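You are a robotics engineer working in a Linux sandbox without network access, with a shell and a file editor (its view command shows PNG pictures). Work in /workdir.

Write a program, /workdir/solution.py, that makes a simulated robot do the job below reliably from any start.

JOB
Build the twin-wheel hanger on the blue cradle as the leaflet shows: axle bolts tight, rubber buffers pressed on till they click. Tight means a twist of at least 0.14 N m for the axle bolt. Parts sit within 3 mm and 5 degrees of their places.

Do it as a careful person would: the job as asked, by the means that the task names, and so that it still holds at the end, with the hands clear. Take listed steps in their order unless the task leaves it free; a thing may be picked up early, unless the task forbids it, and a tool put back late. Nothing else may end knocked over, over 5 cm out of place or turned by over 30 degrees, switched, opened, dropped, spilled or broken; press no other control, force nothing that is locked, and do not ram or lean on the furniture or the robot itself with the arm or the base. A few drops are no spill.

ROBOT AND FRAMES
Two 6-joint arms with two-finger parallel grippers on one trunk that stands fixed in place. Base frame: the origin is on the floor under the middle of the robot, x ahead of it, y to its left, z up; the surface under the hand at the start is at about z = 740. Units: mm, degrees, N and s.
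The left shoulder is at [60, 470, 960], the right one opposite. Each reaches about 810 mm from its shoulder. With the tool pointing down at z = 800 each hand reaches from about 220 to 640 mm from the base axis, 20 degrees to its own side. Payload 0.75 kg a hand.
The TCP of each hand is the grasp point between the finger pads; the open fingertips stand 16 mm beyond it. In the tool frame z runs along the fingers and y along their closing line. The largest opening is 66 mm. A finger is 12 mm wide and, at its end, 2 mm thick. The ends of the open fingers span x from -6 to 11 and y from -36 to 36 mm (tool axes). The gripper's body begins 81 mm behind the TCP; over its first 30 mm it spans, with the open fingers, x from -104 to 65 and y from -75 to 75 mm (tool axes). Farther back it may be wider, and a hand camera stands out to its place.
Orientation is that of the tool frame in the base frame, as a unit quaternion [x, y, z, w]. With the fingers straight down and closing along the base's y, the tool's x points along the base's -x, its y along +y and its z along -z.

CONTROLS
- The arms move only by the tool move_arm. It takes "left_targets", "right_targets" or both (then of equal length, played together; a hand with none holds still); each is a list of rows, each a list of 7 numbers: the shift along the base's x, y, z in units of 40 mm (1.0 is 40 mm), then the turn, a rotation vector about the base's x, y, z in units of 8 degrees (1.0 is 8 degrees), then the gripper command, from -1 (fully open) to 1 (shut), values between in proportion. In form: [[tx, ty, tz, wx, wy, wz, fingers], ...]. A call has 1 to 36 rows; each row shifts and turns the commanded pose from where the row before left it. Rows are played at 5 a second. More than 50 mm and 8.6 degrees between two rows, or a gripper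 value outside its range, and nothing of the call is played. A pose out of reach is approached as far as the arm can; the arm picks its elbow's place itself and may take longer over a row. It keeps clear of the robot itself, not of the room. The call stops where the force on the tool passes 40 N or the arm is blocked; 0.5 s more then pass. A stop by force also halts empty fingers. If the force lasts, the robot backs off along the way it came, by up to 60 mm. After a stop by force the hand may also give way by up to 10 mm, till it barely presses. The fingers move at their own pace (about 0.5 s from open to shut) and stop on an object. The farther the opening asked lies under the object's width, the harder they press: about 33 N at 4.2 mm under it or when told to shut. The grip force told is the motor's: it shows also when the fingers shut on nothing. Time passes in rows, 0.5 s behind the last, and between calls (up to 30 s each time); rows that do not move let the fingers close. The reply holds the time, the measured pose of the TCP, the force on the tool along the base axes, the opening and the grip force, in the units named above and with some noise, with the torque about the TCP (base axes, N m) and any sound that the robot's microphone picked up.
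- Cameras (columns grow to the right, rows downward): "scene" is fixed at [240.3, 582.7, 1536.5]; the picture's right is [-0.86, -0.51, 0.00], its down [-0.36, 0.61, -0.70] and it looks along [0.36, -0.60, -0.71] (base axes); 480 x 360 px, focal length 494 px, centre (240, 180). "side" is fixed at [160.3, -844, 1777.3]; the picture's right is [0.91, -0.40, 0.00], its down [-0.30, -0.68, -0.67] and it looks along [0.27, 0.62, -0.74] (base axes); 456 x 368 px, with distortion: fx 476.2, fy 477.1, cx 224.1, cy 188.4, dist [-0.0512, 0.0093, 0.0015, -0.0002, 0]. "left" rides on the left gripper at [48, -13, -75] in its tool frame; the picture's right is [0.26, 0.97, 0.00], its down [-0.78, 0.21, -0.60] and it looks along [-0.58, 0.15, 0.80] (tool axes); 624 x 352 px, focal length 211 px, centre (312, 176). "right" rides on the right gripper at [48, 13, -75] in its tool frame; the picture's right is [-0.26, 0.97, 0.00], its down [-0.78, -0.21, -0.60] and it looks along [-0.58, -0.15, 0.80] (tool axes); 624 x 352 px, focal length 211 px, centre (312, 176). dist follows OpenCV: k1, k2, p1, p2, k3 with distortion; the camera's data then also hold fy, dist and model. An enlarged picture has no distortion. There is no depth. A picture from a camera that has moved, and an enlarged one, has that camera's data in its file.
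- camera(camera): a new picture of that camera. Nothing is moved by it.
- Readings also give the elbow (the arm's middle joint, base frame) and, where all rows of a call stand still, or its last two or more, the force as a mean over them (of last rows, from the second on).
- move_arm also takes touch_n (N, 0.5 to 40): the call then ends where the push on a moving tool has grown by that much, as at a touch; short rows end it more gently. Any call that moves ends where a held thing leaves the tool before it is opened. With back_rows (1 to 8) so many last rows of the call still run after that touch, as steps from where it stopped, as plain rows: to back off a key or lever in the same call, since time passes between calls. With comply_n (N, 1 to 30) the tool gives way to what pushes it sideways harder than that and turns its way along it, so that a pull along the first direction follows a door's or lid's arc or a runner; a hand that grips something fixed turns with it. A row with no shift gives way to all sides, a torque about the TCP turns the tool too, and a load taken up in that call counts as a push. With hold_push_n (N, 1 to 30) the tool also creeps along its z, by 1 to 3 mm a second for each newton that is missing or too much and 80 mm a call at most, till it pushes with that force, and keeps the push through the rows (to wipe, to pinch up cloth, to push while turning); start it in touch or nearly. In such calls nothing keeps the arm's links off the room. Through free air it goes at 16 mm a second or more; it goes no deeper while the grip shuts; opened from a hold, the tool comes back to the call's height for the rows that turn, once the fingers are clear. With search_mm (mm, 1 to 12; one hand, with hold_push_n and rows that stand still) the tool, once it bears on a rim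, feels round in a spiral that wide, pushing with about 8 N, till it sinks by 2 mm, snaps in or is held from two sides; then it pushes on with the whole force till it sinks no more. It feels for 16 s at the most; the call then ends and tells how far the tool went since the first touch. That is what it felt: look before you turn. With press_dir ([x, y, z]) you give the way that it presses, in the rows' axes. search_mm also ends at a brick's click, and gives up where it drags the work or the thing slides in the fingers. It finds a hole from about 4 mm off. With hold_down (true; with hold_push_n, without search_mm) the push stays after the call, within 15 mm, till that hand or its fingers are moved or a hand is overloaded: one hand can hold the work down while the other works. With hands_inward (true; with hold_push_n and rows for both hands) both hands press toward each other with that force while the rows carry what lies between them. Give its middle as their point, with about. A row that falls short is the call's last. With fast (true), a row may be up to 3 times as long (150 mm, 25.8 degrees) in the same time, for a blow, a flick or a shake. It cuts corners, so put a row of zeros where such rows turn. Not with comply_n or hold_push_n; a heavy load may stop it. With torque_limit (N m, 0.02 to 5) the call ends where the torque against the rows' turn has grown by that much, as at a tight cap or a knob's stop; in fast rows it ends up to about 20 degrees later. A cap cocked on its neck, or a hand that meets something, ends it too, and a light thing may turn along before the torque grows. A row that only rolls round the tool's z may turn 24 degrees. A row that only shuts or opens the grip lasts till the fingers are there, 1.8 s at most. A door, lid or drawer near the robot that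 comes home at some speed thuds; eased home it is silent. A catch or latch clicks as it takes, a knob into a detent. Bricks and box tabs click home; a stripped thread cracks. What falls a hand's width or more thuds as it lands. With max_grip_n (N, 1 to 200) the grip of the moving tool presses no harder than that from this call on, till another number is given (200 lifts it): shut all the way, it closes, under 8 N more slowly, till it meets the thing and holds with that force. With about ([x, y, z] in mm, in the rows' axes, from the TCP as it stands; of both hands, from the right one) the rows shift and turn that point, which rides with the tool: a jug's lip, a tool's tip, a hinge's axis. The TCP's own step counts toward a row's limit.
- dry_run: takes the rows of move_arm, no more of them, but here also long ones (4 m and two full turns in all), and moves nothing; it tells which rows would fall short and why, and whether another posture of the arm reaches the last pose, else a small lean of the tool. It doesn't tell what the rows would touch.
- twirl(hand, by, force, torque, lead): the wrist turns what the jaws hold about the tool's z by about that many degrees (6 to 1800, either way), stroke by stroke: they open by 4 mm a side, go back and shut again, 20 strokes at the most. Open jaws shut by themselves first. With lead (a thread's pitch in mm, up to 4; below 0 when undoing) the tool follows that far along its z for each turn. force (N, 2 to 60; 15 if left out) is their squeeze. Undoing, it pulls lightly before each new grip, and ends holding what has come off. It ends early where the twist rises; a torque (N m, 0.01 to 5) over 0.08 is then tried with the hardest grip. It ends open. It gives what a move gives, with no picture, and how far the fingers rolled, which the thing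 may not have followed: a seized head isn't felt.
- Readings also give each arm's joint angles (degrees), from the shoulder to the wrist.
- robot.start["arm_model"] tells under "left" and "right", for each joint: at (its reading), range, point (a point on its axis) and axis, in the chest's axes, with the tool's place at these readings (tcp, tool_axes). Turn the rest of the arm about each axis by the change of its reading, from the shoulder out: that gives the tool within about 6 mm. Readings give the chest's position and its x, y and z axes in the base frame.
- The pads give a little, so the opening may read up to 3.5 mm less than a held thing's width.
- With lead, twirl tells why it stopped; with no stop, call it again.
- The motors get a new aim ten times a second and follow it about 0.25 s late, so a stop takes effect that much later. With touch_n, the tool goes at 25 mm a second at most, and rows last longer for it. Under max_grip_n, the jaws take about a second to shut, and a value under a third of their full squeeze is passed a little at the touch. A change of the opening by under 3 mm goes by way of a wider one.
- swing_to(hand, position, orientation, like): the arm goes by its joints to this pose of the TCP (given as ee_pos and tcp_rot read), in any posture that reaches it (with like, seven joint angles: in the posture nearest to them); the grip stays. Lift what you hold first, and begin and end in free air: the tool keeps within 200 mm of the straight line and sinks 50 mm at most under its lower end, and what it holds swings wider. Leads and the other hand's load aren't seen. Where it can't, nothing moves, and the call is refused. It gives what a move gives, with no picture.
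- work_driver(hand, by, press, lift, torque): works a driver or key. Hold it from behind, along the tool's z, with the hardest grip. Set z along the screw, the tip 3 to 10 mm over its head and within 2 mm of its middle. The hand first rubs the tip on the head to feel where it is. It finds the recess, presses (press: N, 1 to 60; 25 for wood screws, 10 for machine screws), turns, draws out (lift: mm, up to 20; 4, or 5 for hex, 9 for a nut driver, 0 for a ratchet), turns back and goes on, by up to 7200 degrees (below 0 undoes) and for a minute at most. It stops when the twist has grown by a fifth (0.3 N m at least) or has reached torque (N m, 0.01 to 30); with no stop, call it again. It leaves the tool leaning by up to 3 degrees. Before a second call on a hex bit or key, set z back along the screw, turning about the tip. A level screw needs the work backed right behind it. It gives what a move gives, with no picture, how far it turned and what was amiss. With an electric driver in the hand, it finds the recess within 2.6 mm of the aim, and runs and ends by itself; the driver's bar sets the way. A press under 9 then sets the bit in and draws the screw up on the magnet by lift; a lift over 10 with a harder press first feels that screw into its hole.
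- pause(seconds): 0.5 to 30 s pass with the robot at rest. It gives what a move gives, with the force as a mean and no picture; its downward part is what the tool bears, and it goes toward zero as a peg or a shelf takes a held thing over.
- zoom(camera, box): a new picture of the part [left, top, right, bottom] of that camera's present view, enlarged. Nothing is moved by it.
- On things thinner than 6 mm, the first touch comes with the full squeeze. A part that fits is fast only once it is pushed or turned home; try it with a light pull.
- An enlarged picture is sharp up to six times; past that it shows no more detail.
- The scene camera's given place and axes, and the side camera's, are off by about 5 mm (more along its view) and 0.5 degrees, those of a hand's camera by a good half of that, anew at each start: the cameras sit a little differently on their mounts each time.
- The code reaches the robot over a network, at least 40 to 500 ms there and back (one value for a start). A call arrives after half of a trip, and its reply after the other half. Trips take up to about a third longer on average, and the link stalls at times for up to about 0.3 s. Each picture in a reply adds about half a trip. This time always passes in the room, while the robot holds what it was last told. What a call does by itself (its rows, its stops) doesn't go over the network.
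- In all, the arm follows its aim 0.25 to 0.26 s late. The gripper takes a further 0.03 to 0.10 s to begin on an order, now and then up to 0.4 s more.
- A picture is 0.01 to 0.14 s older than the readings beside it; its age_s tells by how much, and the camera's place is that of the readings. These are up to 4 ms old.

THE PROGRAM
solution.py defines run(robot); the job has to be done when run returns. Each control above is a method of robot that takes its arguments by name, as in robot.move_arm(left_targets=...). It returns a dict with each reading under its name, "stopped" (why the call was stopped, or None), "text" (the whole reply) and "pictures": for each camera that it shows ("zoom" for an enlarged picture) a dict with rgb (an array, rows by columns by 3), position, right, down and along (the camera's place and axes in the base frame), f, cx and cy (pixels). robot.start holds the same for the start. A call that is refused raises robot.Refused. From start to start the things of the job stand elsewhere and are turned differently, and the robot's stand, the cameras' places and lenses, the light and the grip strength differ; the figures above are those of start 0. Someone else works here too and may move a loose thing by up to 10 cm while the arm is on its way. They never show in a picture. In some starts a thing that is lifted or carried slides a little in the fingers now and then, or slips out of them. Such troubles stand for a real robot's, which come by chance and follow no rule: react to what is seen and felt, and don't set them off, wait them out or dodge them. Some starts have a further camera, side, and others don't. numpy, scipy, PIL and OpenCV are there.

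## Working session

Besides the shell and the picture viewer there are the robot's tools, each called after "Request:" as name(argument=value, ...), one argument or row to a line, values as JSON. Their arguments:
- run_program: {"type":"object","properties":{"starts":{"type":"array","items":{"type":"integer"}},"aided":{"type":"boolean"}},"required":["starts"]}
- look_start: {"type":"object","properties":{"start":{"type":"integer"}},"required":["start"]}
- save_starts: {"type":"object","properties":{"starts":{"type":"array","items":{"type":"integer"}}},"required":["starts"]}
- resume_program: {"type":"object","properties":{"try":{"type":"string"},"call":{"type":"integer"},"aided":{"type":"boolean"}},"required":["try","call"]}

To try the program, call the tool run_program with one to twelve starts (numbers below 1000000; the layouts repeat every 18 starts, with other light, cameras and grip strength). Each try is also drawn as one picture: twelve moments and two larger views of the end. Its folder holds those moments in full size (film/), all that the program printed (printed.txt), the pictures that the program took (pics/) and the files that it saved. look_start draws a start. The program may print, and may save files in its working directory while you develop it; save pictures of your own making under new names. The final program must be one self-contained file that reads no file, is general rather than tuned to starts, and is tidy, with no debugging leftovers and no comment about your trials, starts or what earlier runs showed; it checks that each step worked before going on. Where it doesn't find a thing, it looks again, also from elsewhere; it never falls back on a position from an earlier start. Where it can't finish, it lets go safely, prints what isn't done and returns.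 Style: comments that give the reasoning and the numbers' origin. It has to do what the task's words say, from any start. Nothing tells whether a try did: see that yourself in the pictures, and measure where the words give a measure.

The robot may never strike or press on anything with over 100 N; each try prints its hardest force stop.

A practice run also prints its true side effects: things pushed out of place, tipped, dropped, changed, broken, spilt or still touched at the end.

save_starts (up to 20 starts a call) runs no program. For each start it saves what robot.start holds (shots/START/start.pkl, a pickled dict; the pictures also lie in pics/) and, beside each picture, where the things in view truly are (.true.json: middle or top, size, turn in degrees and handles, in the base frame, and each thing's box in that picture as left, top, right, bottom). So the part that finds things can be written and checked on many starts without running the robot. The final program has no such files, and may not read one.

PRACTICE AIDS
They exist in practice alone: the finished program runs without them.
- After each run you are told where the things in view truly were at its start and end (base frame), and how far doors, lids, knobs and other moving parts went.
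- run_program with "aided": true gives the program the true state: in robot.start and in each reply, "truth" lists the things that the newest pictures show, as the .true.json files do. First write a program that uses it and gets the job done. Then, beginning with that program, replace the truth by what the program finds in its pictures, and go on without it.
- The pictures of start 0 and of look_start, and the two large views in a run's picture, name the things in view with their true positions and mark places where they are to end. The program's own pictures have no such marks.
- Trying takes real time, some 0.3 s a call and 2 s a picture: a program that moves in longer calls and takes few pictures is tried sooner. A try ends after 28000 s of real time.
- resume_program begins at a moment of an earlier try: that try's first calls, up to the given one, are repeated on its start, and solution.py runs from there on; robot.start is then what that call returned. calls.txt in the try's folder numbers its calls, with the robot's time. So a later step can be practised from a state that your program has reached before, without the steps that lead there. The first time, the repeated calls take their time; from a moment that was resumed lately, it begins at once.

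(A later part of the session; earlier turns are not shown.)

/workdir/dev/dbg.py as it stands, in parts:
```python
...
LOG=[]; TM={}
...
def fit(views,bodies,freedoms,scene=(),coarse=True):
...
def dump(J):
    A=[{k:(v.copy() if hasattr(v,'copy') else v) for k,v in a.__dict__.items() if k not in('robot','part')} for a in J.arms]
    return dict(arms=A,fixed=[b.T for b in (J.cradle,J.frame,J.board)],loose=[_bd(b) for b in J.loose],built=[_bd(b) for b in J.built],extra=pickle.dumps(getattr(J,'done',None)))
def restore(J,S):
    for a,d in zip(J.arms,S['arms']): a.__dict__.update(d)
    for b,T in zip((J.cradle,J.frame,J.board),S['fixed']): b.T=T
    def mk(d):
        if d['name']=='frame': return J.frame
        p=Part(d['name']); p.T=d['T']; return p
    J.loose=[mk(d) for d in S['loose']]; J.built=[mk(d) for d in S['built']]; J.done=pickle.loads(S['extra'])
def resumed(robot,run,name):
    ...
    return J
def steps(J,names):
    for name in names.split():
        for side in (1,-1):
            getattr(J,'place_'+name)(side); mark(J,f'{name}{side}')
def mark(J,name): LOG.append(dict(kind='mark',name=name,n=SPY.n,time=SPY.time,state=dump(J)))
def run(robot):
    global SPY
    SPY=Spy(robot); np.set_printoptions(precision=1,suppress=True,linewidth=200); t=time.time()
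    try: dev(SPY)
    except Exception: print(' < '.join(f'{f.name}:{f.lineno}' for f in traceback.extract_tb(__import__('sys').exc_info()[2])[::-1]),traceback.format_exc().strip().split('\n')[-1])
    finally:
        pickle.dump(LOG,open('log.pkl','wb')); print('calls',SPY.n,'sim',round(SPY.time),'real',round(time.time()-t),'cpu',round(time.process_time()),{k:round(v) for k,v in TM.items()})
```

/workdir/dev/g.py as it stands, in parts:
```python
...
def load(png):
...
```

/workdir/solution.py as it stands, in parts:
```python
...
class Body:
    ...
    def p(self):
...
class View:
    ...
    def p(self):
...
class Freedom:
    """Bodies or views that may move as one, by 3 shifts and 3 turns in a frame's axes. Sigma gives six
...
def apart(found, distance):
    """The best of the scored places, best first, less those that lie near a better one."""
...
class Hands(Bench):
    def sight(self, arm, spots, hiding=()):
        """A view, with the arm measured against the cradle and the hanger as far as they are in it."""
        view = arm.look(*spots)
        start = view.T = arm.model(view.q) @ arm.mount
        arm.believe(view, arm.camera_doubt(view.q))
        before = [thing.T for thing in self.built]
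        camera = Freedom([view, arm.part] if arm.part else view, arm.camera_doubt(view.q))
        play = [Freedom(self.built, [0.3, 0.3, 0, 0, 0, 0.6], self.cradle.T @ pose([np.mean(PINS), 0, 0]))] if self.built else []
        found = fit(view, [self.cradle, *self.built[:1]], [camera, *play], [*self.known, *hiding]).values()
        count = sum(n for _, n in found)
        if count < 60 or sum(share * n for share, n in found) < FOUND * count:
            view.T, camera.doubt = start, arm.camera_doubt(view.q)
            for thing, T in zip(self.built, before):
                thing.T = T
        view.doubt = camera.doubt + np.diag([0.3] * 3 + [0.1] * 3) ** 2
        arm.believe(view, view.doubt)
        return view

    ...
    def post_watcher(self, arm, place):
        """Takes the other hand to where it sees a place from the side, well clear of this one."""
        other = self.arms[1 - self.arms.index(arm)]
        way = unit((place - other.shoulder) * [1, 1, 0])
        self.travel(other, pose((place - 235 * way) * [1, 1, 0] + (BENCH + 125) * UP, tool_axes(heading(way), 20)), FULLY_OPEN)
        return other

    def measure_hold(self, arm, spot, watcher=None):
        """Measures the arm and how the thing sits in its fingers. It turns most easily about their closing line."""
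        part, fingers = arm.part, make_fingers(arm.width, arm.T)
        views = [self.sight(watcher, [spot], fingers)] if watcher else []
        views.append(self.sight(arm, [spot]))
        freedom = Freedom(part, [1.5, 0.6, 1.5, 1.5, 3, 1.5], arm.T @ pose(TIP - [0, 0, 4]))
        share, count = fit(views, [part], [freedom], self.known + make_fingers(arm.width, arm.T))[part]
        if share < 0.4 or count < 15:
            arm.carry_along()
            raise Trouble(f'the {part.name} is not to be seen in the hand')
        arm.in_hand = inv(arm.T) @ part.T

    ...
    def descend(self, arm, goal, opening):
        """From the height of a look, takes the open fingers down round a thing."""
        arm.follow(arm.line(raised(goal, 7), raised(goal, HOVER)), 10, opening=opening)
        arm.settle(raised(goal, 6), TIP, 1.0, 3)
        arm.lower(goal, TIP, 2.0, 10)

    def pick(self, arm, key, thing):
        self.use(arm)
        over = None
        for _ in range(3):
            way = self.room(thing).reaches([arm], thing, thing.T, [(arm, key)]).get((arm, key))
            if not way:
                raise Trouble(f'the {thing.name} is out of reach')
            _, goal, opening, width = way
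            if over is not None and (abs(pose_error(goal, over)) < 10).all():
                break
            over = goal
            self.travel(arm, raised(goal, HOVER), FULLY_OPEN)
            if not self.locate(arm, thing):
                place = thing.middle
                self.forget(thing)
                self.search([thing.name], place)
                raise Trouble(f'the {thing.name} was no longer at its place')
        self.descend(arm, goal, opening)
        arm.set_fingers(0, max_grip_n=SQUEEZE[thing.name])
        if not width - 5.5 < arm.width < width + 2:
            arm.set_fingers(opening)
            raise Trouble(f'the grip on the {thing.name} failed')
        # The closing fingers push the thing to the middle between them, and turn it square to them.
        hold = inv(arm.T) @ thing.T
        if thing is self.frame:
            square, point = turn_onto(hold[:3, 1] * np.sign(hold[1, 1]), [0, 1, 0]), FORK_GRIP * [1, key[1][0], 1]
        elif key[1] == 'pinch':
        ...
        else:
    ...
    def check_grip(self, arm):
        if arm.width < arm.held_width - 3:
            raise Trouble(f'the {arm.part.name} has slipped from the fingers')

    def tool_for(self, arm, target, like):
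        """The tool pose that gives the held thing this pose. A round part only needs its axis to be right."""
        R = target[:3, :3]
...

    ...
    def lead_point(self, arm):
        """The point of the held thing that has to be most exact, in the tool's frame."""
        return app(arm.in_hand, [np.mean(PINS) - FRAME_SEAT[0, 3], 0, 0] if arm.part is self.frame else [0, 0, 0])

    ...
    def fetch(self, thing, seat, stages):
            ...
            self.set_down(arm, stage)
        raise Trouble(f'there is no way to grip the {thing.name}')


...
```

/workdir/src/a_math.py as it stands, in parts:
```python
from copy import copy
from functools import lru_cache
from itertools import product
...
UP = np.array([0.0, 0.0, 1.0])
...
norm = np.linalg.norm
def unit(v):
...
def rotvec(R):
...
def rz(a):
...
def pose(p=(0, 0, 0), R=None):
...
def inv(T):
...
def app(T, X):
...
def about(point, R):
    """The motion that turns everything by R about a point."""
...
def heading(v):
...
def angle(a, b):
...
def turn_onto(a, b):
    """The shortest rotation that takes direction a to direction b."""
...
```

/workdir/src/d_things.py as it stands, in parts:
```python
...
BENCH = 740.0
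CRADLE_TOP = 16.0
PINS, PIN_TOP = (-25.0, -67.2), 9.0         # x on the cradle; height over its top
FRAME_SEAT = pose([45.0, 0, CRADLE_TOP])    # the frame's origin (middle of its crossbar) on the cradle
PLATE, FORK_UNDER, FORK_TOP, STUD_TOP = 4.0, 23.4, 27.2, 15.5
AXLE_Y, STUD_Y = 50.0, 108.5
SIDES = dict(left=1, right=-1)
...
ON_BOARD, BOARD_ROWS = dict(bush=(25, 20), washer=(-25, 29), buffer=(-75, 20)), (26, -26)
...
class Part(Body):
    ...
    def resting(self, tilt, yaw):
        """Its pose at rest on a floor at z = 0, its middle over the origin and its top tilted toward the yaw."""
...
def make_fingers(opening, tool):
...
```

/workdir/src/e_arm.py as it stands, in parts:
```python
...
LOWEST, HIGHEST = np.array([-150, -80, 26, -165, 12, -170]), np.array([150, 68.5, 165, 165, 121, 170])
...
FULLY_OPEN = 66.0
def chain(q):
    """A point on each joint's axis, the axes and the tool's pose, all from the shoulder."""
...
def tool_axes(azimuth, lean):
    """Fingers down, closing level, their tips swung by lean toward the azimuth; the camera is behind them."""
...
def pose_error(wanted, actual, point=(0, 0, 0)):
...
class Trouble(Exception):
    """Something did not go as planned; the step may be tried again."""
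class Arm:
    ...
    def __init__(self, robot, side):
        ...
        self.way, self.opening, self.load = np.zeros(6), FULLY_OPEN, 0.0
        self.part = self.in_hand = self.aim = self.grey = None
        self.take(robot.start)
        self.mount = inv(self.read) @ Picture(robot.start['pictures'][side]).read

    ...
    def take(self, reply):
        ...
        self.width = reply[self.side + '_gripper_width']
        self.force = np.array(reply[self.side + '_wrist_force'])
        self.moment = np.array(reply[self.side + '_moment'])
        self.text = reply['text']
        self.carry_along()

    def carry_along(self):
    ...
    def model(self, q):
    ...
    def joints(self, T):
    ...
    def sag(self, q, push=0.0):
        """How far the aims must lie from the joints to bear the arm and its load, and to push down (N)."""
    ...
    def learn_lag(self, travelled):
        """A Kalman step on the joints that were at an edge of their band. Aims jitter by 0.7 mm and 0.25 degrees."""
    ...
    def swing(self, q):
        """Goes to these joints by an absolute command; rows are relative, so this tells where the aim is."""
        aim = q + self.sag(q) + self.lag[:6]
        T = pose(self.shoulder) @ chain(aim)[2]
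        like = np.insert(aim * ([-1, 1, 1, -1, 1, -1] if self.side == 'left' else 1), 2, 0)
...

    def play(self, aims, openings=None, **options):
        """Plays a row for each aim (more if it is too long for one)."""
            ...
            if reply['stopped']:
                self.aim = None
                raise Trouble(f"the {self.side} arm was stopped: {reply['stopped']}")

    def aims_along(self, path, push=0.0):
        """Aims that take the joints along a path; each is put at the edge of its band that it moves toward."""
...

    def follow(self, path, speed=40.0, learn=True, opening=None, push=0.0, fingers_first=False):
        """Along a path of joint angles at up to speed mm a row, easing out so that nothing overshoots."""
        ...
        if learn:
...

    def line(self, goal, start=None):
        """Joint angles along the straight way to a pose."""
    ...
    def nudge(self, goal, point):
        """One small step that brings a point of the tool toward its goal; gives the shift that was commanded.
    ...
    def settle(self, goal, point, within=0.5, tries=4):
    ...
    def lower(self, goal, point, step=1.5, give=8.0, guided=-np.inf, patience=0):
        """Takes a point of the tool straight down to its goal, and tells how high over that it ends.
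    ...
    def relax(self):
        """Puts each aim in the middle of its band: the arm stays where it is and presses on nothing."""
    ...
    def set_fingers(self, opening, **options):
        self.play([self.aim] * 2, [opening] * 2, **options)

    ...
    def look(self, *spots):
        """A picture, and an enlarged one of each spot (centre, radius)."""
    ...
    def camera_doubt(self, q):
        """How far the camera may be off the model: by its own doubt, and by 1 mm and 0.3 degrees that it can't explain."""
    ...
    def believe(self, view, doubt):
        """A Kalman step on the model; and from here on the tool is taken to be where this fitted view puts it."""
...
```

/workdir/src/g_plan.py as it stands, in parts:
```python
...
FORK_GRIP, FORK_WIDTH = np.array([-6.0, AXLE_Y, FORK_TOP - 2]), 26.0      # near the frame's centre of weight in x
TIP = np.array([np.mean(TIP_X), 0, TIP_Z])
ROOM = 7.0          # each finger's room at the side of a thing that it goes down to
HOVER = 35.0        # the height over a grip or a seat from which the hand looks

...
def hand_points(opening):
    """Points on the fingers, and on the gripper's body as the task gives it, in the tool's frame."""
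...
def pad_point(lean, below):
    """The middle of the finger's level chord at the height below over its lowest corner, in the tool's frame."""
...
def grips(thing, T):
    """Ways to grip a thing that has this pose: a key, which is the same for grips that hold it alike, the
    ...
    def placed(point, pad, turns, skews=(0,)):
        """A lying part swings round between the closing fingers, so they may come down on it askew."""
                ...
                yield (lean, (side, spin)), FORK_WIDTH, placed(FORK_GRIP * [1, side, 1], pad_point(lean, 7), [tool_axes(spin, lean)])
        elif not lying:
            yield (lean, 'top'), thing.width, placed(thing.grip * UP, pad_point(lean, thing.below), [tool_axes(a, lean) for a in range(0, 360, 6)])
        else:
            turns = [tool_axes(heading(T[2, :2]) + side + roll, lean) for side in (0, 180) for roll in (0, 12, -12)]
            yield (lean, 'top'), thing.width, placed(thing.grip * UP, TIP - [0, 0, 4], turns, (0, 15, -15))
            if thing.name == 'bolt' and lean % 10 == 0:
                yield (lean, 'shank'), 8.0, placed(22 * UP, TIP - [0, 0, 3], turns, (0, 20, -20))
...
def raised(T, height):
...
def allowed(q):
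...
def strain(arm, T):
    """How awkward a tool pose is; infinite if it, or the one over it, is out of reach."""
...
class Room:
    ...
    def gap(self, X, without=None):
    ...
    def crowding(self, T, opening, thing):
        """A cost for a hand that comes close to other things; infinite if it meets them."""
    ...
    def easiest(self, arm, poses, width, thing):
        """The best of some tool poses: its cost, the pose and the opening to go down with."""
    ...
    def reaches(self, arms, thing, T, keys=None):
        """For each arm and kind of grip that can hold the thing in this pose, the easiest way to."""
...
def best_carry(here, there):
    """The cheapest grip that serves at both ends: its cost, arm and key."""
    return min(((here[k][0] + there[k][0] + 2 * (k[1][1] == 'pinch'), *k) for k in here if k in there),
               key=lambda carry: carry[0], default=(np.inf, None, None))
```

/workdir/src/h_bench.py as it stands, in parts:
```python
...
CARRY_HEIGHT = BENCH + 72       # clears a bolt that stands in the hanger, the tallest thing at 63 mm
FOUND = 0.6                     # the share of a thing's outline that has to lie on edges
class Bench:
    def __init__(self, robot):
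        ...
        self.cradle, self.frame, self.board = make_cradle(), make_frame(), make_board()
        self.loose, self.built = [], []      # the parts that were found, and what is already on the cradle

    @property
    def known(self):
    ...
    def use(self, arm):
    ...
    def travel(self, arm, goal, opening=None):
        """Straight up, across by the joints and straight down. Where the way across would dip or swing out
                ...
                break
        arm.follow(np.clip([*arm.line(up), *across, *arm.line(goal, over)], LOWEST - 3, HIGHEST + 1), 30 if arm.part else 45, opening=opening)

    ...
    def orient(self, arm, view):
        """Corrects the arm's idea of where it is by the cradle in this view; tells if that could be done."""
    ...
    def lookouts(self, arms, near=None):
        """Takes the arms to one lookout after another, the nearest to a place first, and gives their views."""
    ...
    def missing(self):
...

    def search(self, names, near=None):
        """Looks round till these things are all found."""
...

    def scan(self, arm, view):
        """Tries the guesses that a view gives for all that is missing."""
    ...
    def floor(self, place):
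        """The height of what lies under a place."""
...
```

```bash
cd /workdir; cp -r src /tmp/src_bak_0200; python3 - <<'EOF'
s=open('src/e_arm.py').read()
s=s.replace("""        self.part = self.in_hand = self.aim = self.grey = None
""","""        self.part = self.in_hand = self.aim = self.grey = None
        self.held_width, self.clicked = 0.0, False
""")
s=s.replace("""        self.force = np.array(reply[self.side + '_wrist_force'])
        self.moment = np.array(reply[self.side + '_moment'])
        self.text = reply['text']
""","""        self.twist = reply[self.side + '_moment'][2]
        self.clicked |= any(line.startswith('heard') and ('snap' in line or 'click' in line) for line in reply['text'].splitlines())
""")
s=s.replace("""        aim = q + self.sag(q) + self.lag[:6]
        T = pose""","""        aim = np.clip(q, LOWEST - 3, HIGHEST + 1) + self.sag(q) + self.lag[:6]
        T = pose""")
s=s.replace("""                self.aim = None
""","")
old=s[s.index("    def follow(self"):s.index("    def line(self")]
new='''    def follow(self, path, speed=40.0, opening=None, fingers_first=False, push=None):
        """Along a path of joint angles at up to speed mm a row, easing out so that nothing overshoots.
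        With a push (N, downward) the tool is in touch with something; otherwise it has to arrive."""
        path = np.array([self.q, *path])
        if abs(np.diff(path, axis=0)).max() > 90:
            raise Trouble(f'the {self.side} wrist would have to turn over on its way')
        poses = [chain(q)[2] for q in path]
        steps = [pose_error(b, a) for a, b in zip(poses, poses[1:])]
        length = np.cumsum([0] + [max(norm(s[:3]), 5 * norm(s[3:]), 4.5 * abs(d).max(), 1e-6) for s, d in zip(steps, np.diff(path, axis=0))])
        marks, step = [length[-1]], min(speed, 5.0)
        while marks[0] > 1.3 * step:
            marks.insert(0, marks[0] - step)
            step = min(speed, 2.5 * step)
        self.opening = self.opening if opening is None else opening
        aims = self.aims_along(np.array([np.interp(marks, length, joint) for joint in path.T]).T, push or 0)
        self.play([self.aim] * fingers_first + aims + aims[-1:] * int(length[-1] > 40))
        if push is None:
            short = pose_error(chain(path[-1])[2], chain(self.q)[2])
            if norm(short[:3]) > 18 or norm(short[3:]) > 5:     # three times what the joints' friction explains
                raise Trouble(f'the {self.side} arm did not get where it was sent')
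            self.learn_lag(length[-1])

'''
s=s.replace(old,new)
old=s[s.index("    def play(self"):s.index("    def aims_along")]
new='''    def play(self, aims, **options):
        """Plays a row for each aim (more if it is too long for one)."""
        poses, rows = [chain(u)[2] for u in [self.aim, *aims]], []
        for a, b in zip(poses, poses[1:]):
            step = pose_error(b, a)
            n = int(max(norm(step[:3]) / 48, norm(step[3:]) / 8.4)) + 1
            rows += [[*(step[:3] / n / 40).tolist(), *(step[3:] / n / 8).tolist(), float(1 - 2 * self.opening / FULLY_OPEN)]] * n
        self.aim = aims[-1]
        for i in range(0, len(rows), 36):
            reply = self.robot.move_arm(**{self.side + '_targets': rows[i:i + 36]}, **options)
            self.take(reply)
            if reply['stopped']:
                raise Trouble(f"the {self.side} arm was {reply['stopped']}")

'''
s=s.replace(old,new)
s=s.replace("""        self.play([self.aim] * 2, [opening] * 2, **options)""","""        self.opening = min(opening, FULLY_OPEN)
        self.play([self.aim] * 2, **options)""")
open('src/e_arm.py','w').write(s)

s=open('src/g_plan.py').read()
old=s[s.index("        elif not lying:"):s.index("        else:\n            turns = [tool_axes(heading(T[2, :2])")]
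new='''        elif not lying:
            turns = [tool_axes(azimuth, lean) for azimuth in range(0, 360, 6)]
            yield (lean, 'top'), thing.width, placed(thing.grip * UP, pad_point(lean, thing.below), turns)
            if thing.name == 'washer':      # off its peg, the fingertips can't reach under it
                yield (lean, 'flat'), thing.width, placed(thing.grip * UP, pad_point(lean, 1.8), turns)
'''
s=s.replace(old,new)
s=s.replace("""    return min(((here[k][0] + there[k][0] + 2 * (k[1][1] == 'pinch'), *k) for k in here if k in there),""",
"""    return min(((here[k][0] + there[k][0] + UNSURE.get(k[1][1], 0), *k) for k in here if k in there),""")
s=s.replace("HOVER = 35.0 ","UNSURE = dict(pinch=2, flat=4)      # the cost of grips that have little hold\nHOVER = 35.0 ")
open('src/g_plan.py','w').write(s)

s=open('src/h_bench.py').read()
s=s.replace("""already on the cradle
""","""already on the cradle
        self.lost_at = None
""")
s=s.replace("30 if arm.part else 45, opening=opening)","30 if arm.part else 45, opening)")
old=s[s.index("    def search(self"):s.index("    def scan(self")]
new='''    def search(self, name):
        """Looks round till all things of this name are found, first where the last one was lost."""
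        if name in self.missing():
            for arm, view in self.lookouts(self.arms if name == 'frame' else self.arms[::-1], self.lost_at):
                self.orient(arm, view)
                self.scan(arm, view)
                if name not in self.missing():
                    break
        self.lost_at = None

    def forget(self, thing):
        """A thing is gone from its place. If it stood on the board, that may have been moved with all on it."""
        on_board = lambda part: self.board.T is not None and self.board.gap(part.p[None]) < 3
        gone = [thing, self.board, *filter(on_board, self.loose)] if on_board(thing) else [thing]
        self.loose, self.lost_at = [part for part in self.loose if part not in gone], thing.middle
        for other in gone:
            other.T = None

'''
s=s.replace(old,new)
open('src/h_bench.py','w').write(s)

s=open('src/d_things.py').read()
s=s.replace("AXLE_Y, STUD_Y = 50.0, 108.5","AXLE_Y, STUD_Y = 50.0, 108.0")
open('src/d_things.py','w').write(s)
EOF
cat > src/i_hands.py <<'EOF'


# ----------------------------------------------------------------------------------------------
# Handling: measuring from close by, picking up and setting down
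# ----------------------------------------------------------------------------------------------

WEIGHT = dict(frame=2.5, wheel=0.4, bush=0.15, washer=0.05, bolt=0.35, buffer=0.05)     # N, from their sizes
HARDEST = 200
SQUEEZE = dict(frame=HARDEST, wheel=15, bush=15, washer=12, bolt=25, buffer=15)         # N
PIVOT = np.array([np.mean(PINS), 0, 0])     # on the cradle; the frame has some 2 degrees of play about it


class Hands(Bench):
    # ---- measuring ----

    def sight(self, arm, spot, hiding=()):
        """A view, with the arm measured against the cradle and the hanger as far as they are in it."""
        view = arm.look(spot)
        start = view.T = arm.model(view.q) @ arm.mount
        arm.believe(view, arm.camera_doubt(view.q))
        before = [thing.T for thing in self.built]
        camera = Freedom([view, arm.part] if arm.part else view, arm.camera_doubt(view.q))
        play = [Freedom(self.built, [0.3, 0.3, 0, 0, 0, 1], self.cradle.T @ pose(PIVOT))] if self.built else []
        found = fit(view, [self.cradle, *self.built[:1]], [camera, *play], [*self.known, *hiding]).values()
        count = sum(n for _, n in found)
        if count < 60 or sum(share * n for share, n in found) < FOUND * count:
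            view.T, camera.doubt = start, arm.camera_doubt(view.q)
            for thing, T in zip(self.built, before):
                thing.T = T
        view.doubt = camera.doubt + np.diag([0.3] * 3 + [0.1] * 3) ** 2
        arm.believe(view, view.doubt)
        return view

    def locate(self, arm, thing):
        """Measures a thing from close by. If it isn't about where it was, it has to be looked for anew."""
        view = self.sight(arm, (thing.middle, thing.radius + 10))
        start, was = view.T, thing.T
        lying = angle(thing.T[:3, 2], UP) > 45
        for wider in (1, 2.5):
            sigma = [4, 4, 2.5, 2.5, 2.5, 2.5] if thing is self.frame else [2.5 * wider, 2.5 * wider, 0.5, 0.5, 0.5, 5 * wider * lying]
            share, count = fit(view, [thing], [Freedom(thing, sigma, pose(thing.middle)), Freedom(view, view.doubt)], self.known)[thing]
            if share > (0.45 if thing.name == 'bolt' and wider == 1 else 0.58) and count > 25:
                arm.believe(view, view.doubt)
                return
            view.T, thing.T = start, was
        self.forget(thing)
        raise Trouble(f'the {thing.name} is not where it was expected')

    def post_watcher(self, arm, place):
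        """Takes the other hand to where it sees a place from the side, well clear of this one."""
        other = self.arms[1 - self.arms.index(arm)]
        way = unit((place - other.shoulder) * [1, 1, 0])
        self.travel(other, pose((place - 235 * way) * [1, 1, 0] + (BENCH + 125) * UP, tool_axes(heading(way), 20)), FULLY_OPEN)
        return other

    def measure_hold(self, arm, spot, watcher=None):
        """Measures the arm and how the thing sits in its fingers; gives the views. The thing turns most easily
        about their closing line, and may have slid."""
        self.check_grip(arm)
        part, views = arm.part, [self.sight(watcher, spot, make_fingers(arm.width, arm.T))] if watcher else []
        views.append(self.sight(arm, spot))
        options = []
        for slid, unlikely in ((1, 0), (3.5, 0.08)):
            arm.carry_along()
            freedom = Freedom(part, [1.5 * slid, 0.6, 1.5 * slid, 1.5, 3 * slid, 1.5], arm.T @ pose(TIP - [0, 0, 4]))
            share, count = fit(views, [part], [freedom], self.known + make_fingers(arm.width, arm.T))[part]
            options.append(((share - unlikely) * (count > 15), part.T))
            if options[-1][0] > 0.75:
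                break
        share, T = max(options, key=lambda option: option[0])
        if share > 0.4:
            arm.in_hand = inv(arm.T) @ T
        arm.carry_along()
        if share <= 0.4:
            raise Trouble(f'the {part.name} is not to be seen in the hand')
        return views

    # ---- picking up ----

    def descend(self, arm, goal, opening):
        """From the height of a look, takes the open fingers down round a thing."""
        arm.follow(arm.line(raised(goal, 7), raised(goal, HOVER)), 10, opening)
        arm.settle(raised(goal, 6), TIP, 1.0, 3)
        arm.lower(goal, TIP, 2.0, 10)

    def pick(self, arm, key, thing):
        """Grips a thing where it lies. If a look from close by shows it elsewhere, the hand goes there and looks again."""
        self.use(arm)
        over = None
        for _ in range(3):
            way = self.room(thing).reaches([arm], thing, thing.T, [(arm, key)]).get((arm, key))
            if not way:
                raise Trouble(f'the {thing.name} is out of reach')
            _, goal, opening, width = way
            if over is not None and (abs(pose_error(goal, over)) < 10).all():
                break
            over = goal
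            self.travel(arm, raised(goal, HOVER), FULLY_OPEN)
            self.locate(arm, thing)
        self.descend(arm, goal, opening)
        arm.set_fingers(0, max_grip_n=SQUEEZE[thing.name])
        if not width - 5.5 < arm.width < width + 2:
            raise Trouble(f'the grip on the {thing.name} failed')
        # The closing fingers push the thing to the middle between them, and turn it square to them.
        hold = inv(arm.T) @ thing.T
        if thing is self.frame:
            square, point = turn_onto(hold[:3, 1] * np.sign(hold[1, 1]), [0, 1, 0]), FORK_GRIP * [1, key[1][0], 1]
        elif key[1] == 'pinch':
            square, point = turn_onto(hold[:3, 2] * np.sign(hold[1, 2]), [0, 1, 0]), thing.grip * UP
        else:
            square, point = turn_onto(hold[:3, 2], hold[:3, 2] * [1, 0, 1]), (22 if key[1] == 'shank' else thing.grip) * UP
        point = app(hold, point)
        arm.part, arm.in_hand, thing.held = thing, pose([0, -point[1], 0]) @ about(point, square) @ hold, True
        arm.load, arm.held_width, arm.source, arm.troubles = WEIGHT[thing.name], arm.width, thing.T, 0

    def stages(self, thing):
        """Free places on the cradle where a thing can be set down for a new grip, each 2 mm over its floor."""
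        if thing is self.frame:     # across both pads, clear of the pins
            places = [pose([6, 50 * side, PLATE], rz(90 * side)) for side in (1, -1)]
        elif thing.name == 'wheel':
            places = [pose([-10, 50 * side, PLATE]) for side in (1, -1)]
        else:
            ways = [(0, 0)] if thing.name != 'bolt' else []
            if thing.name == 'bolt' or angle(thing.T[:3, 2], UP) > 135:      # what stands on its head is laid down first
                ways += [(tilt, yaw) for tilt in thing.rests if 0 < tilt < 180 for yaw in range(0, 360, 45)]
            places = [pose([-65, 65 * side, 0]) @ thing.resting(*way) for side in (1, -1) for way in ways]
        places = [raised(self.cradle.T @ place, CRADLE_TOP + 2) for place in places]
        return [T for T in places if all(norm(app(T, thing.centre) - part.middle) > 50 for part in self.loose if part is not thing)]

    def plan(self, thing, seat, stages):
        """The arm and grip that take a thing to its seat. Where no one grip serves well at both ends, they take
        it to a stage instead. Costs up to 7 are easy; a stage costs 4, or 15 for the unwieldy frame."""
        room = self.room(thing)
        here, there = (room.reaches(self.arms, thing, T) for T in (thing.T, seat))
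        best = *best_carry(here, there), None
        for stage in stages:
            if best[0] > 7 and (abs(pose_error(stage, thing.T)) > 15).any():
                between = room.reaches(self.arms, thing, stage, {*here, *there})
                cost, arm, key = best_carry(here, between)
                cost += min(best_carry(between, there)[0], 25) + (15 if thing is self.frame else 4)
                best = min(best, (cost, arm, key, stage), key=lambda plan: plan[0])
        return best

    def fetch(self, thing, seat, may_lift=True):
        """Grips a thing so that it can be put on its seat; gives the arm."""
        for _ in range(4):
            if thing.held:
                return next(arm for arm in self.arms if arm.part is thing)
            cost, arm, key, stage = self.plan(thing, seat, self.stages(thing) if may_lift else [])
            note(thing.name, arm and arm.side[0], key, round(cost, 1), 'stage' * (stage is not None))
            if arm is None:
                break
            self.pick(arm, key, thing)
            if stage is not None:
                self.set_down(arm, stage)
        raise Trouble(f'there is no way to grip the {thing.name}')

    # ---- carrying and setting down ----

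    def check_grip(self, arm):
        if arm.width < arm.held_width - 3:
            raise Trouble(f'the {arm.part.name} has slipped from the fingers')

    def tool_for(self, arm, target, like):
        """The tool pose that gives the held thing this pose. A round part only needs its axis to be right."""
        R = target[:3, :3]
        if arm.part is not self.frame:
            R = turn_onto((like @ arm.in_hand)[:3, 2], R[:, 2]) @ (like @ arm.in_hand)[:3, :3]
        return pose(target[:3, 3], R) @ inv(arm.in_hand)

    def easiest_hold(self, arm, target):
        """The cost and the tool pose of the easiest way to hold the thing in a pose; a round one may be spun."""
        poses = [target @ pose(R=rz(spin)) @ inv(arm.in_hand) for spin in ([0] if arm.part is self.frame else range(0, 360, 5))]
        cost, goal, _ = self.room().easiest(arm, [(0, T) for T in poses], arm.width, arm.part)
        return (cost, goal) if goal is not None else min(((strain(arm, T) + 50, T) for T in poses), key=lambda option: option[0])

    def carry(self, arm, target, height, planned=None):
        """Takes the held thing to a height over a pose, holding it as is easiest in the planned pose."""
        cost, goal = self.easiest_hold(arm, target if planned is None else planned)
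        if cost == np.inf:
            raise Trouble(f'the {arm.part.name} is held so that it does not reach its place')
        goal = self.tool_for(arm, target, goal)
        self.use(arm)
        self.rise(arm, 25)      # slowly, for it may stand on a peg
        self.travel(arm, raised(goal, height))
        return goal

    def bring(self, arm, target, entry=0.0, planned=None, watched=False, beside=None):
        """Brings the held thing to 3 mm over a pose's entry, measured from close by; gives the tool pose at the
        target. That is a function, as it may be known better after each look. The hand's own camera can't tell
        a long part's tilt, so the other hand may watch; it also measures a loose part beside the target."""
        part = arm.part
        goal = self.carry(arm, target(), entry + HOVER, planned)
        self.measure_hold(arm, (part.middle - HOVER / 2 * UP, part.radius + HOVER / 2))
        goal = self.tool_for(arm, target(), goal)
        arm.follow(arm.line(raised(goal, entry + 10)), 8)
        watcher = self.post_watcher(arm, part.p) if watched else None
        views = self.measure_hold(arm, (part.middle - 8 * UP, part.radius + 12), watcher)
        if beside:
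            was, scene = beside.T, self.known + make_fingers(arm.width, arm.T)
            if fit(views, [beside], [Freedom(beside, [1.5, 1.5, 0.3, 0, 0, 0])], scene)[beside][0] < 0.45:
                beside.T = was
        goal = self.tool_for(arm, target(), goal)
        if not allowed(arm.joints(raised(goal, entry))):
            raise Trouble(f'the {part.name} has turned in the fingers')
        point = self.lead_point(arm)
        for height in (7, 4):
            arm.nudge(raised(goal, entry + height), point)
        arm.settle(raised(goal, entry + 3), point)
        return goal

    def lead_point(self, arm):
        """The point of the held thing that has to be most exact, in the tool's frame."""
        return app(arm.in_hand, PIVOT - [FRAME_SEAT[0, 3], 0, 0] if arm.part is self.frame else [0, 0, 0])

    def fingertip_height(self, arm, tool):
        return app(tool, hand_points(arm.width)[0])[:, 2].min()

    def let_go(self, arm, room=5.0):
        part, arm.part, arm.load = arm.part, None, 0.0
        if part:
            part.held = False
        arm.set_fingers(arm.width + 2 + 2 * room)

    def rise(self, arm, height=HOVER):
        arm.follow(arm.line(raised(arm.T, height)), 10)

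    def set_down(self, arm, stage):
        """By feel; the next grip begins with a look anyway."""
        part = arm.part
        goal = self.carry(arm, stage, 10)
        self.check_grip(arm)
        arm.lower(raised(goal, -12), app(arm.in_hand, part.centre), 2.0, 8)
        part.T = pose([*part.p[:2], stage[2, 3] - 2], stage[:3, :3])
        arm.part = None
        part.held = False
        self.let_go(arm)
        self.rise(arm)

    def put_away(self, arm):
        part = arm.part
        places = self.stages(part) + [raised(arm.source, 2)] * (part.name not in ON_BOARD)
        if not places:
            raise Trouble(f'there is no room to set the {part.name} down')
        self.set_down(arm, min(places, key=lambda place: self.easiest_hold(arm, place)[0]))

    def recover(self):
        """After trouble: makes each arm's command known again and takes its hand clear. A thing that is still
        held gets one more try with the same grip, and is then set down."""
        for arm in self.arms:
            arm.swing(arm.q)
            part = arm.part
            if not part or arm.width < arm.held_width - 3:
                self.let_go(arm)
                if part:
                    self.forget(part)
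            if arm.T[2, 3] < CARRY_HEIGHT + 30:
                self.rise(arm)
        for arm in self.arms:
            if arm.part:
                arm.troubles += 1
                if arm.troubles > 1:
                    self.put_away(arm)
EOF
cat > src/j_job.py <<'EOF'


# ----------------------------------------------------------------------------------------------
# The job, in the leaflet's order
# ----------------------------------------------------------------------------------------------

# The height of each part's underside over the frame's when it is home.
SEATS = dict(wheel=PLATE, bush=PLATE, washer=PLATE + 27, bolt=PLATE + 29 - 30.5, buffer=PLATE)
THREAD, PITCH = 3.5, 1.2        # a loose bolt stands this high over its seat, and is tight after three turns


class Job(Hands):
    def __init__(self, robot):
        super().__init__(robot)
        self.steps = {'find the cradle': self.begin, 'put the frame on its pins': self.place_frame}
        for actions in ([('slide in the {} wheel', self.place_wheel)], [('put in the {} bush', self.place_bush)],
                        [('lay on the {} washer', self.place_washer)],
                        [('put in the {} bolt', self.place_bolt), ('tighten the {} bolt', self.tighten)],
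                        [('press on the {} buffer', self.place_buffer)]):
            for name, side in SIDES.items():
                self.steps.update({words.format(name): partial(action, side) for words, action in actions})

    def seat(self, name, side):
        return self.frame.T @ pose([0, side * (STUD_Y if name == 'buffer' else AXLE_Y), SEATS[name]])

    def seated(self, name, side):
        return next(part for part in self.built if part.name == name and (part.p - self.frame.p)[1] * side > 0)

    def choose(self, name, side):
        """The part that is in a hand already, or else the one nearest to its seat."""
        for arm in self.arms:
            if arm.part:
                return arm.part
        self.search(name)
        parts = [part for part in self.loose if part.name == name]
        if not parts:
            raise Trouble(f'no {name} is to be found')
        return min(parts, key=lambda part: norm(part.p - self.seat(name, side)[:3, 3]))

    def inspect(self, arm, thing, seat):
        """Rises and looks at a thing that was let go at its seat; gives how far it is off (mm)."""
        self.rise(arm)
        thing.T = seat()
        self.locate(arm, thing)
        note(thing.name, 'off', thing.p - seat()[:3, 3])
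        return thing.p - seat()[:3, 3]

    def accept(self, part):
        self.loose.remove(part)
        self.built.append(part)

    def place_frame(self):
        frame, seat = self.frame, lambda: self.cradle.T @ FRAME_SEAT
        self.search('frame')
        if frame.T is None:
            raise Trouble('the frame is not to be found')
        arm = self.fetch(frame, seat())
        goal = self.bring(arm, seat, PIN_TOP)
        if arm.lower(raised(goal, -2), self.lead_point(arm), 1.5, 9, PIN_TOP - 2, 25) > PIN_TOP - 2:
            raise Trouble('the frame does not go onto its pins')
        self.let_go(arm)
        off = self.inspect(arm, frame, seat)
        at_pins = app(frame.T @ inv(FRAME_SEAT), PIVOT) - app(self.cradle.T, PIVOT)
        if norm(at_pins[:2]) > 2 or max(off[2], at_pins[2]) > 2.5 or norm(rotvec(frame.T[:3, :3])) > 3:
            raise Trouble('the frame does not sit on its pins')
        frame.T = pose([*frame.p[:2], seat()[2, 3]], rz(heading(frame.T[:, 0])))
        self.built.append(frame)

    def place_wheel(self, side):
        """The wheel is set on the wooden pad, which is as high as the frame's plate, and slid into the fork."""
        wheel, seat = self.choose('wheel', side), lambda: self.seat('wheel', side)
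        in_fork = not wheel.held and norm(wheel.p - seat()[:3, 3]) < 43
        arm = self.fetch(wheel, seat(), not in_fork)
        if not in_fork:
            goal = self.bring(arm, lambda: seat() @ pose([-48, 0, 0]), planned=seat())
            arm.lower(raised(goal, -3), self.lead_point(arm), 1.5, 7)
        level = lambda: pose([*(seat()[:2, 3] - wheel.p[:2]), 0]) @ arm.T
        try:
            arm.follow(arm.line(level()), 6, push=1.5)
            self.measure_hold(arm, (wheel.middle, 40))
            arm.settle(level(), self.lead_point(arm), 0.4, 6)
        finally:        # lifted from under the fork, it would take the frame along
            self.let_go(arm)
        if norm(self.inspect(arm, wheel, seat)[:2]) > 1.5:      # the chamfer of its bore takes up 2.6 mm
            raise Trouble('the wheel is not under the hole of its fork')
        self.accept(wheel)

    def place_bush(self, side):
        """The bush falls the last 3.5 mm, as the fingertips reach under its flange."""
        bush, over = self.choose('bush', side), lambda: raised(self.seat('bush', side), 3.5)
        arm = self.fetch(bush, over())
        entry = FORK_TOP - PLATE - 3.5
        goal = self.bring(arm, over, entry, watched=True)
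        if arm.lower(goal, self.lead_point(arm), 1.5, 8, entry - 10, 30) > 6:
            raise Trouble('the bush does not go in')
        self.let_go(arm)
        if norm(self.inspect(arm, bush, lambda: self.seat('bush', side))) > 2.6:
            raise Trouble('the bush is not down in its hole')
        self.accept(bush)

    def place_washer(self, side):
        """A washer is as wide as the flange under it: a light squeeze on both brings them into line."""
        washer, bush = self.choose('washer', side), self.seated('bush', side)
        seat = lambda: pose([*app(bush.T, 27 * UP)[:2], self.seat('washer', side)[2, 3]])
        tips_at = lambda height: raised(goal, seat()[2, 3] + height - self.fingertip_height(arm, goal))
        off = washer.p - seat()[:3, 3]
        if washer.held or norm(off) > 8:
            arm = self.fetch(washer, seat())
            goal = self.bring(arm, seat, 2.0)
            arm.lower(tips_at(0.5), self.lead_point(arm), 1.0, 6)
            arm.settle(tips_at(0.5), self.lead_point(arm), 0.6, 3)
            self.let_go(arm, 4)
            arm.lower(tips_at(-2.5), TIP, 1.5, 8)
        else:       # it lies off the middle: the fingers have to close along that line
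            poses = [(10 * (1 - (T[:2, 1] @ unit(off[:2])) ** 2), T) for key, _, poses in grips(washer, seat()) if key[1] == 'top' for _, T in poses]
            (_, goal, opening), arm = min(((self.room().easiest(arm, poses, 26, washer), arm) for arm in self.arms), key=lambda way: way[0][0])
            if goal is None:
                raise Trouble('the washer is out of reach')
            self.use(arm)
            self.travel(arm, raised(goal, HOVER), FULLY_OPEN)
            self.locate(arm, washer)
            self.descend(arm, tips_at(-2.5), opening)
        arm.set_fingers(0, max_grip_n=6)
        self.let_go(arm)
        if norm(self.inspect(arm, washer, seat)[:2]) > 1.6:      # the bush's chamfer takes up 1.8 mm
            raise Trouble('the washer is not in line with its bush')
        self.accept(washer)

    def place_bolt(self, side):
        """The tip is aimed at the washer's hole, and from there on at the thread."""
        bolt, washer = self.choose('bolt', side), self.seated('washer', side)
        loose = lambda: raised(self.seat('bolt', side), THREAD)
        arm = self.fetch(bolt, raised(loose(), 14))
        entry = SEATS['washer'] + washer.height - SEATS['bolt'] - THREAD
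        goal = self.bring(arm, lambda: pose([*washer.p[:2], loose()[2, 3]]), entry, watched=True, beside=washer)
        point = self.lead_point(arm)
        arm.lower(raised(goal, entry - 3.5), point, 0.8, 6, patience=25)
        goal = self.tool_for(arm, loose(), goal)
        arm.lower(raised(goal, max(washer.p[2] + 4 - self.fingertip_height(arm, goal), 1)), point, 2.0, 8, patience=15)
        note('bolt in', bolt.p - loose()[:3, 3])
        if bolt.p[2] > loose()[2, 3] + entry - 8:       # so deep in, it falls the rest of the way
            raise Trouble('the bolt does not go in')
        self.let_go(arm)
        self.rise(arm)
        bolt.T = loose()
        if self.find_head(arm, bolt, side) is None:
            self.forget(bolt)
            raise Trouble('the bolt does not stand in its bush')
        self.accept(bolt)

    def find_head(self, arm, bolt, side):
        """Measures a bolt that stands in its bush; gives its height over its seat, None if it isn't there."""
        view = self.sight(arm, (app(self.seat('bolt', side), bolt.grip * UP), 22))
        seat, options = self.seat('bolt', side), []
        for height, yaw in product((0.5, THREAD), (0, 20, 40)):
            bolt.T = raised(seat, height) @ pose(R=rz(yaw))
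            freedom = Freedom(bolt, [0.8, 0.8, 1.5, 0.7, 0.7, 7], pose(app(bolt.T, bolt.grip * UP)))
            options.append((fit(view, [bolt], [freedom], self.known)[bolt][0], bolt.T))
        share, bolt.T = max(options, key=lambda option: option[0])
        note('head', round(share, 2), bolt.p - seat[:3, 3])
        return bolt.p[2] - seat[2, 3] if share > 0.45 else None

    def tighten(self, side):
        """The leaning hand swings round the bolt in strokes of 60 degrees, from one pair of flats to the next.

        Once the bolt is tight, the head's corners prise the fingers apart. Against the hardest grip that takes
        about 0.3 N m, twice what is asked, and the thread bears it."""
        bolt, room = self.seated('bolt', side), self.room()

        def tool(azimuth):
            R = tool_axes(azimuth, lean)
            return pose(app(bolt.T, bolt.grip * UP) - R @ pad_point(lean, 3.5), R)

        def arc(start, end):
            return [arm.joints(tool(azimuth)) for azimuth in np.linspace(start, end, 13)[1:]]

        options = []
        for arm, lean, first in product(self.arms, range(10, 55, 5), range(-90, 150, 10)):
            cost = sum(strain(arm, tool(first - turn)) for turn in (0, 30, 60))
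            if cost < np.inf:
                options.append((cost + sum(room.crowding(tool(first - turn), 34, bolt) for turn in (0, 30, 60)), arm, lean, first))
        cost, arm, lean, first = min(options, key=lambda option: option[0], default=(np.inf, None, 0, 0))
        if cost == np.inf:
            raise Trouble('the bolt is out of reach')
        note('turn', arm.side[0], lean, first, round(cost, 1))
        self.use(arm)
        self.travel(arm, raised(tool(first - 30), HOVER), FULLY_OPEN)
        height = self.find_head(arm, bolt, side)
        if height is None:
            raise Trouble('the head of the bolt is not to be made out')
        start = first - (first - heading(bolt.T[:, 0]) - 30) % 60       # here the fingers face two flats
        arm.follow(arm.line(raised(tool(start), HOVER)))
        self.descend(arm, tool(start), 34)
        arm.set_fingers(0, max_grip_n=HARDEST)
        for stroke in range(28):
            # Near its seat the bolt is felt every 15 degrees, so that the fingers never ride over the corners.
            near = height - stroke * PITCH / 6 < 1.4
            marks, narrowest = np.linspace(start, first - 60, 5 if near else 2), np.inf
            for a, b in zip(marks, marks[1:]):
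                arm.follow(arc(a, b), 40, 0, a == start, push=2)
                narrowest = min(narrowest, arm.width, 18.6)     # the flats are 19 mm apart, and the pads give
                if arm.width > narrowest + 0.6 and arm.twist > 0.18 and stroke > 0:
                    note('tight', stroke, arm.width, arm.twist)
                    self.let_go(arm, 6)
                    self.rise(arm)
                    height = self.find_head(arm, bolt, side)
                    if height is None or height > THREAD / 2 + 0.3:
                        raise Trouble('the bolt is stiff, but its head is not seen on the washer')
                    return
            if not 15 < arm.width < 23:
                raise Trouble('the fingers have lost the head of the bolt')
            arm.follow(arc(first - 60, first), 40, 34, True)
            start = first
        raise Trouble('the bolt does not get tight')

    def place_buffer(self, side):
        buffer, seat = self.choose('buffer', side), lambda: self.seat('buffer', side)
        entry = STUD_TOP - PLATE
        on_stud = not buffer.held and norm(buffer.p - seat()[:3, 3]) < entry
        arm = self.fetch(buffer, seat(), not on_stud)
        arm.clicked = False
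        if not on_stud:
            goal = self.bring(arm, seat, entry, watched=True)
            if arm.lower(raised(goal, entry - 5), self.lead_point(arm), 1.0, 10, entry - 3, 35) > 2.5:
                raise Trouble('the buffer does not go onto its stud')
        try:
            for push in (4, 6, 9, 12, 16, 20):
                if not arm.clicked:
                    down = min(buffer.p[2] - seat()[2, 3], 4)
                    arm.follow(arm.line(raised(arm.T, -down)), 2, push=push)
            note('buffer', arm.clicked, push, buffer.p - seat()[:3, 3])
            arm.relax()
            # The bolts have turned the frame to the end of its play; the buffer is a handle to set it straight.
            straight = about(app(self.cradle.T, PIVOT), rz(-heading(self.frame.T[:, 0]))) @ arm.T
            held = arm.T
            if arm.clicked:
                arm.settle(straight, TIP, 1.0, 6)
                turn = heading(app(arm.T, TIP) - app(self.cradle.T, PIVOT)) - heading(app(held, TIP) - app(self.cradle.T, PIVOT))
                for thing in self.built:
                    thing.T = about(app(self.cradle.T, PIVOT), rz(turn)) @ thing.T
        finally:        # pulled up, it would take the frame along
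            self.let_go(arm)
        off = self.inspect(arm, buffer, seat)
        note('yaw', heading(self.frame.T[:, 0]))
        if norm(off) > 3 or not arm.clicked:
            raise Trouble('the buffer has not clicked home')
        self.accept(buffer)


def run(robot):
    job, troubles = Job(robot), (Trouble, robot.Refused, np.linalg.LinAlgError)
    left, tries = list(job.steps), 0
    while left and tries < 7:
        try:
            if tries and job.cradle.T is not None:
                job.recover()
            job.steps[left[0]]()
            mark(job, left[0])
            left, tries = left[1:], 0
        except troubles as trouble:
            print(f'{left[0]}: {trouble}')
            tries += 1
    for arm in job.arms:
        for action in ([lambda arm: job.recover()] if left else []) + [lambda arm: arm.part and job.put_away(arm), job.park]:
            try:
                action(arm)
            except troubles as trouble:
                print(trouble)
    print('Not done: ' + '; '.join(left) if left else 'The hanger is built.')
EOF
sed -i 's/^from functools import lru_cache/from functools import lru_cache, partial/' src/a_math.py
python3 - <<'EOF'
s=open('/workdir/dev/dbg.py').read()
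s=s.replace("def run(robot):\n    global SPY","""def note(*a):
    t=' '.join(str(x) for x in a).replace('np.float64',''); LOG.append(dict(kind='note',n=SPY.n,text=t))
_run=run; _print=print
def print(*a): _print(SPY.n,*a); LOG.append(dict(kind='note',n=SPY.n,text='!! '+' '.join(map(str,a))))
def run(robot):
    global SPY""")
s=s.replace("extra=pickle.dumps(getattr(J,'done',None)))","lost=J.lost_at)").replace("; J.done=pickle.loads(S['extra'])","; J.lost_at=S.get('lost')")
s=s.replace("    for a,d in zip(J.arms,S['arms']): a.__dict__.update(d)","    for a,d in zip(J.arms,S['arms']): a.__dict__.update(dict(clicked=False,held_width=0,**{}),**d)")
a=s.index("def steps(J"); b=s.index("def mark(J")
s=s[:a]+'''def go_on(robot,run,name,last=None):
    """the real run from a mark on"""
    global Job
    J=resumed(robot,run,name); K=list(J.steps); K=K[K.index(name)+1:K.index(last)+1 if last else None]
    J.steps={k:J.steps[k] for k in K}; Job=lambda r:J; _run(robot)
'''+s[b:]
s=s.replace(",'cpu',round(time.process_time()),{k:round(v) for k,v in TM.items()})",")")
open('/workdir/dev/dbg.py','w').write(s)
EOF
cat > dev/x.py <<'EOF'
def dev(robot): _run(robot)
EOF
cat > dev/notes.py <<'EOF'
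import pickle,glob,sys
for a in sys.argv[1].split(','):
  for r in sorted(glob.glob(f'/workdir/runs/{a}')):
    L=pickle.load(open(r+'/log.pkl','rb')); lo=int(sys.argv[2]) if len(sys.argv)>2 else 0; hi=int(sys.argv[3]) if len(sys.argv)>3 else 1e9
    print(r.split('/')[-1],' | '.join(f"{e['n']} {e['text']}" for e in L if e['kind']=='note' and lo<=e['n']<=hi))
EOF
python3 dev/build.py dbg.py x.py; python3 -m pyflakes solution.py 2>/dev/null | head; cat dev/off.py
```

```text
from lib import *
import g
class FakeRobot:
    def __init__(s,n): s.start=pickle.load(open(f'/workdir/shots/{n%18}/start.pkl','rb'))
def survey(n):
    L=pickle.load(open(f'/workdir/runs/010_start{n}/log.pkl','rb')); R=FakeRobot(n)
    A={s:Arm(R,s) for s in SIDES}; V={s:[] for s in SIDES}
    for side,q,op,m,pics in L['views']:
        a=A[side]; v=View(Picture(pics[0]),a.model(q)@a.mount); v.pictures+= [Picture(p) for p in pics[1:]]
        v.q,v.opening=q,op; V[side].append(v)
    for s in SIDES:
        m0=A[s].mount.copy(); A[s].find_mount(V[s]); A[s].dm=pose_error(A[s].mount,m0)
    return A,V
def ortho(view,z,res=2,area=(200,800,-560,560)):
    xs=np.arange(area[1],area[0],-res); ys=np.arange(area[3],area[2],-res)
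    X=np.stack([*np.meshgrid(xs,ys,indexing='ij'),np.full((len(xs),len(ys)),z)],-1)
    p=view.pictures[0]; uv=view.project(X)
    return p.sample(p.rgb,uv)*p.shows(uv,1)[...,None]

def allg(views,*a): return sorted([(*g_,v) for v in views for g_ in guesses(v,*a)],key=lambda g_:-g_[0])
def calibrated(n,verbose=False):
    A,V=survey(n); cr=make_cradle()
    for s in SIDES:
        grey=np.median(np.vstack([t[m] for t,m in (bench_map(v,BENCH) for v in V[s])]),0)
        for v in V[s]: v.grey=grey
    G=allg(V['left']+V['right'],'blue',BENCH+CRADLE_TOP,[footprint(cr,'blue',np.eye(4))],[],1)
    sc,p,yaw,_=G[0]; cr.T=pose([p[0],p[1],BENCH])
    if verbose: print(n,[(round(float(g_[0]),2),g_[1],g_[2]) for g_ in G])
    for s in SIDES:
        a=A[s]
        for v in (V[s][1],V[s][2],V[s][0]):
            v.T=a.model(v.q)@a.mount; f=Freedom(v,a.camera_doubt(v.q))
            sh,cnt=fit(v,[cr],[f])[cr]
            if verbose: print('   ',s,round(sh,2),cnt,f.moved,np.sqrt(np.diag(f.doubt)))
            if sh>.6 and cnt>40: a.believe(v,f.doubt)
            else: v.T=a.model(v.q)@a.mount
        if verbose: print('  ',a.offsets,a.shift)
    return A,V,cr
if __name__=='__main__':
    for n in range(9): calibrated(n,True)
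```

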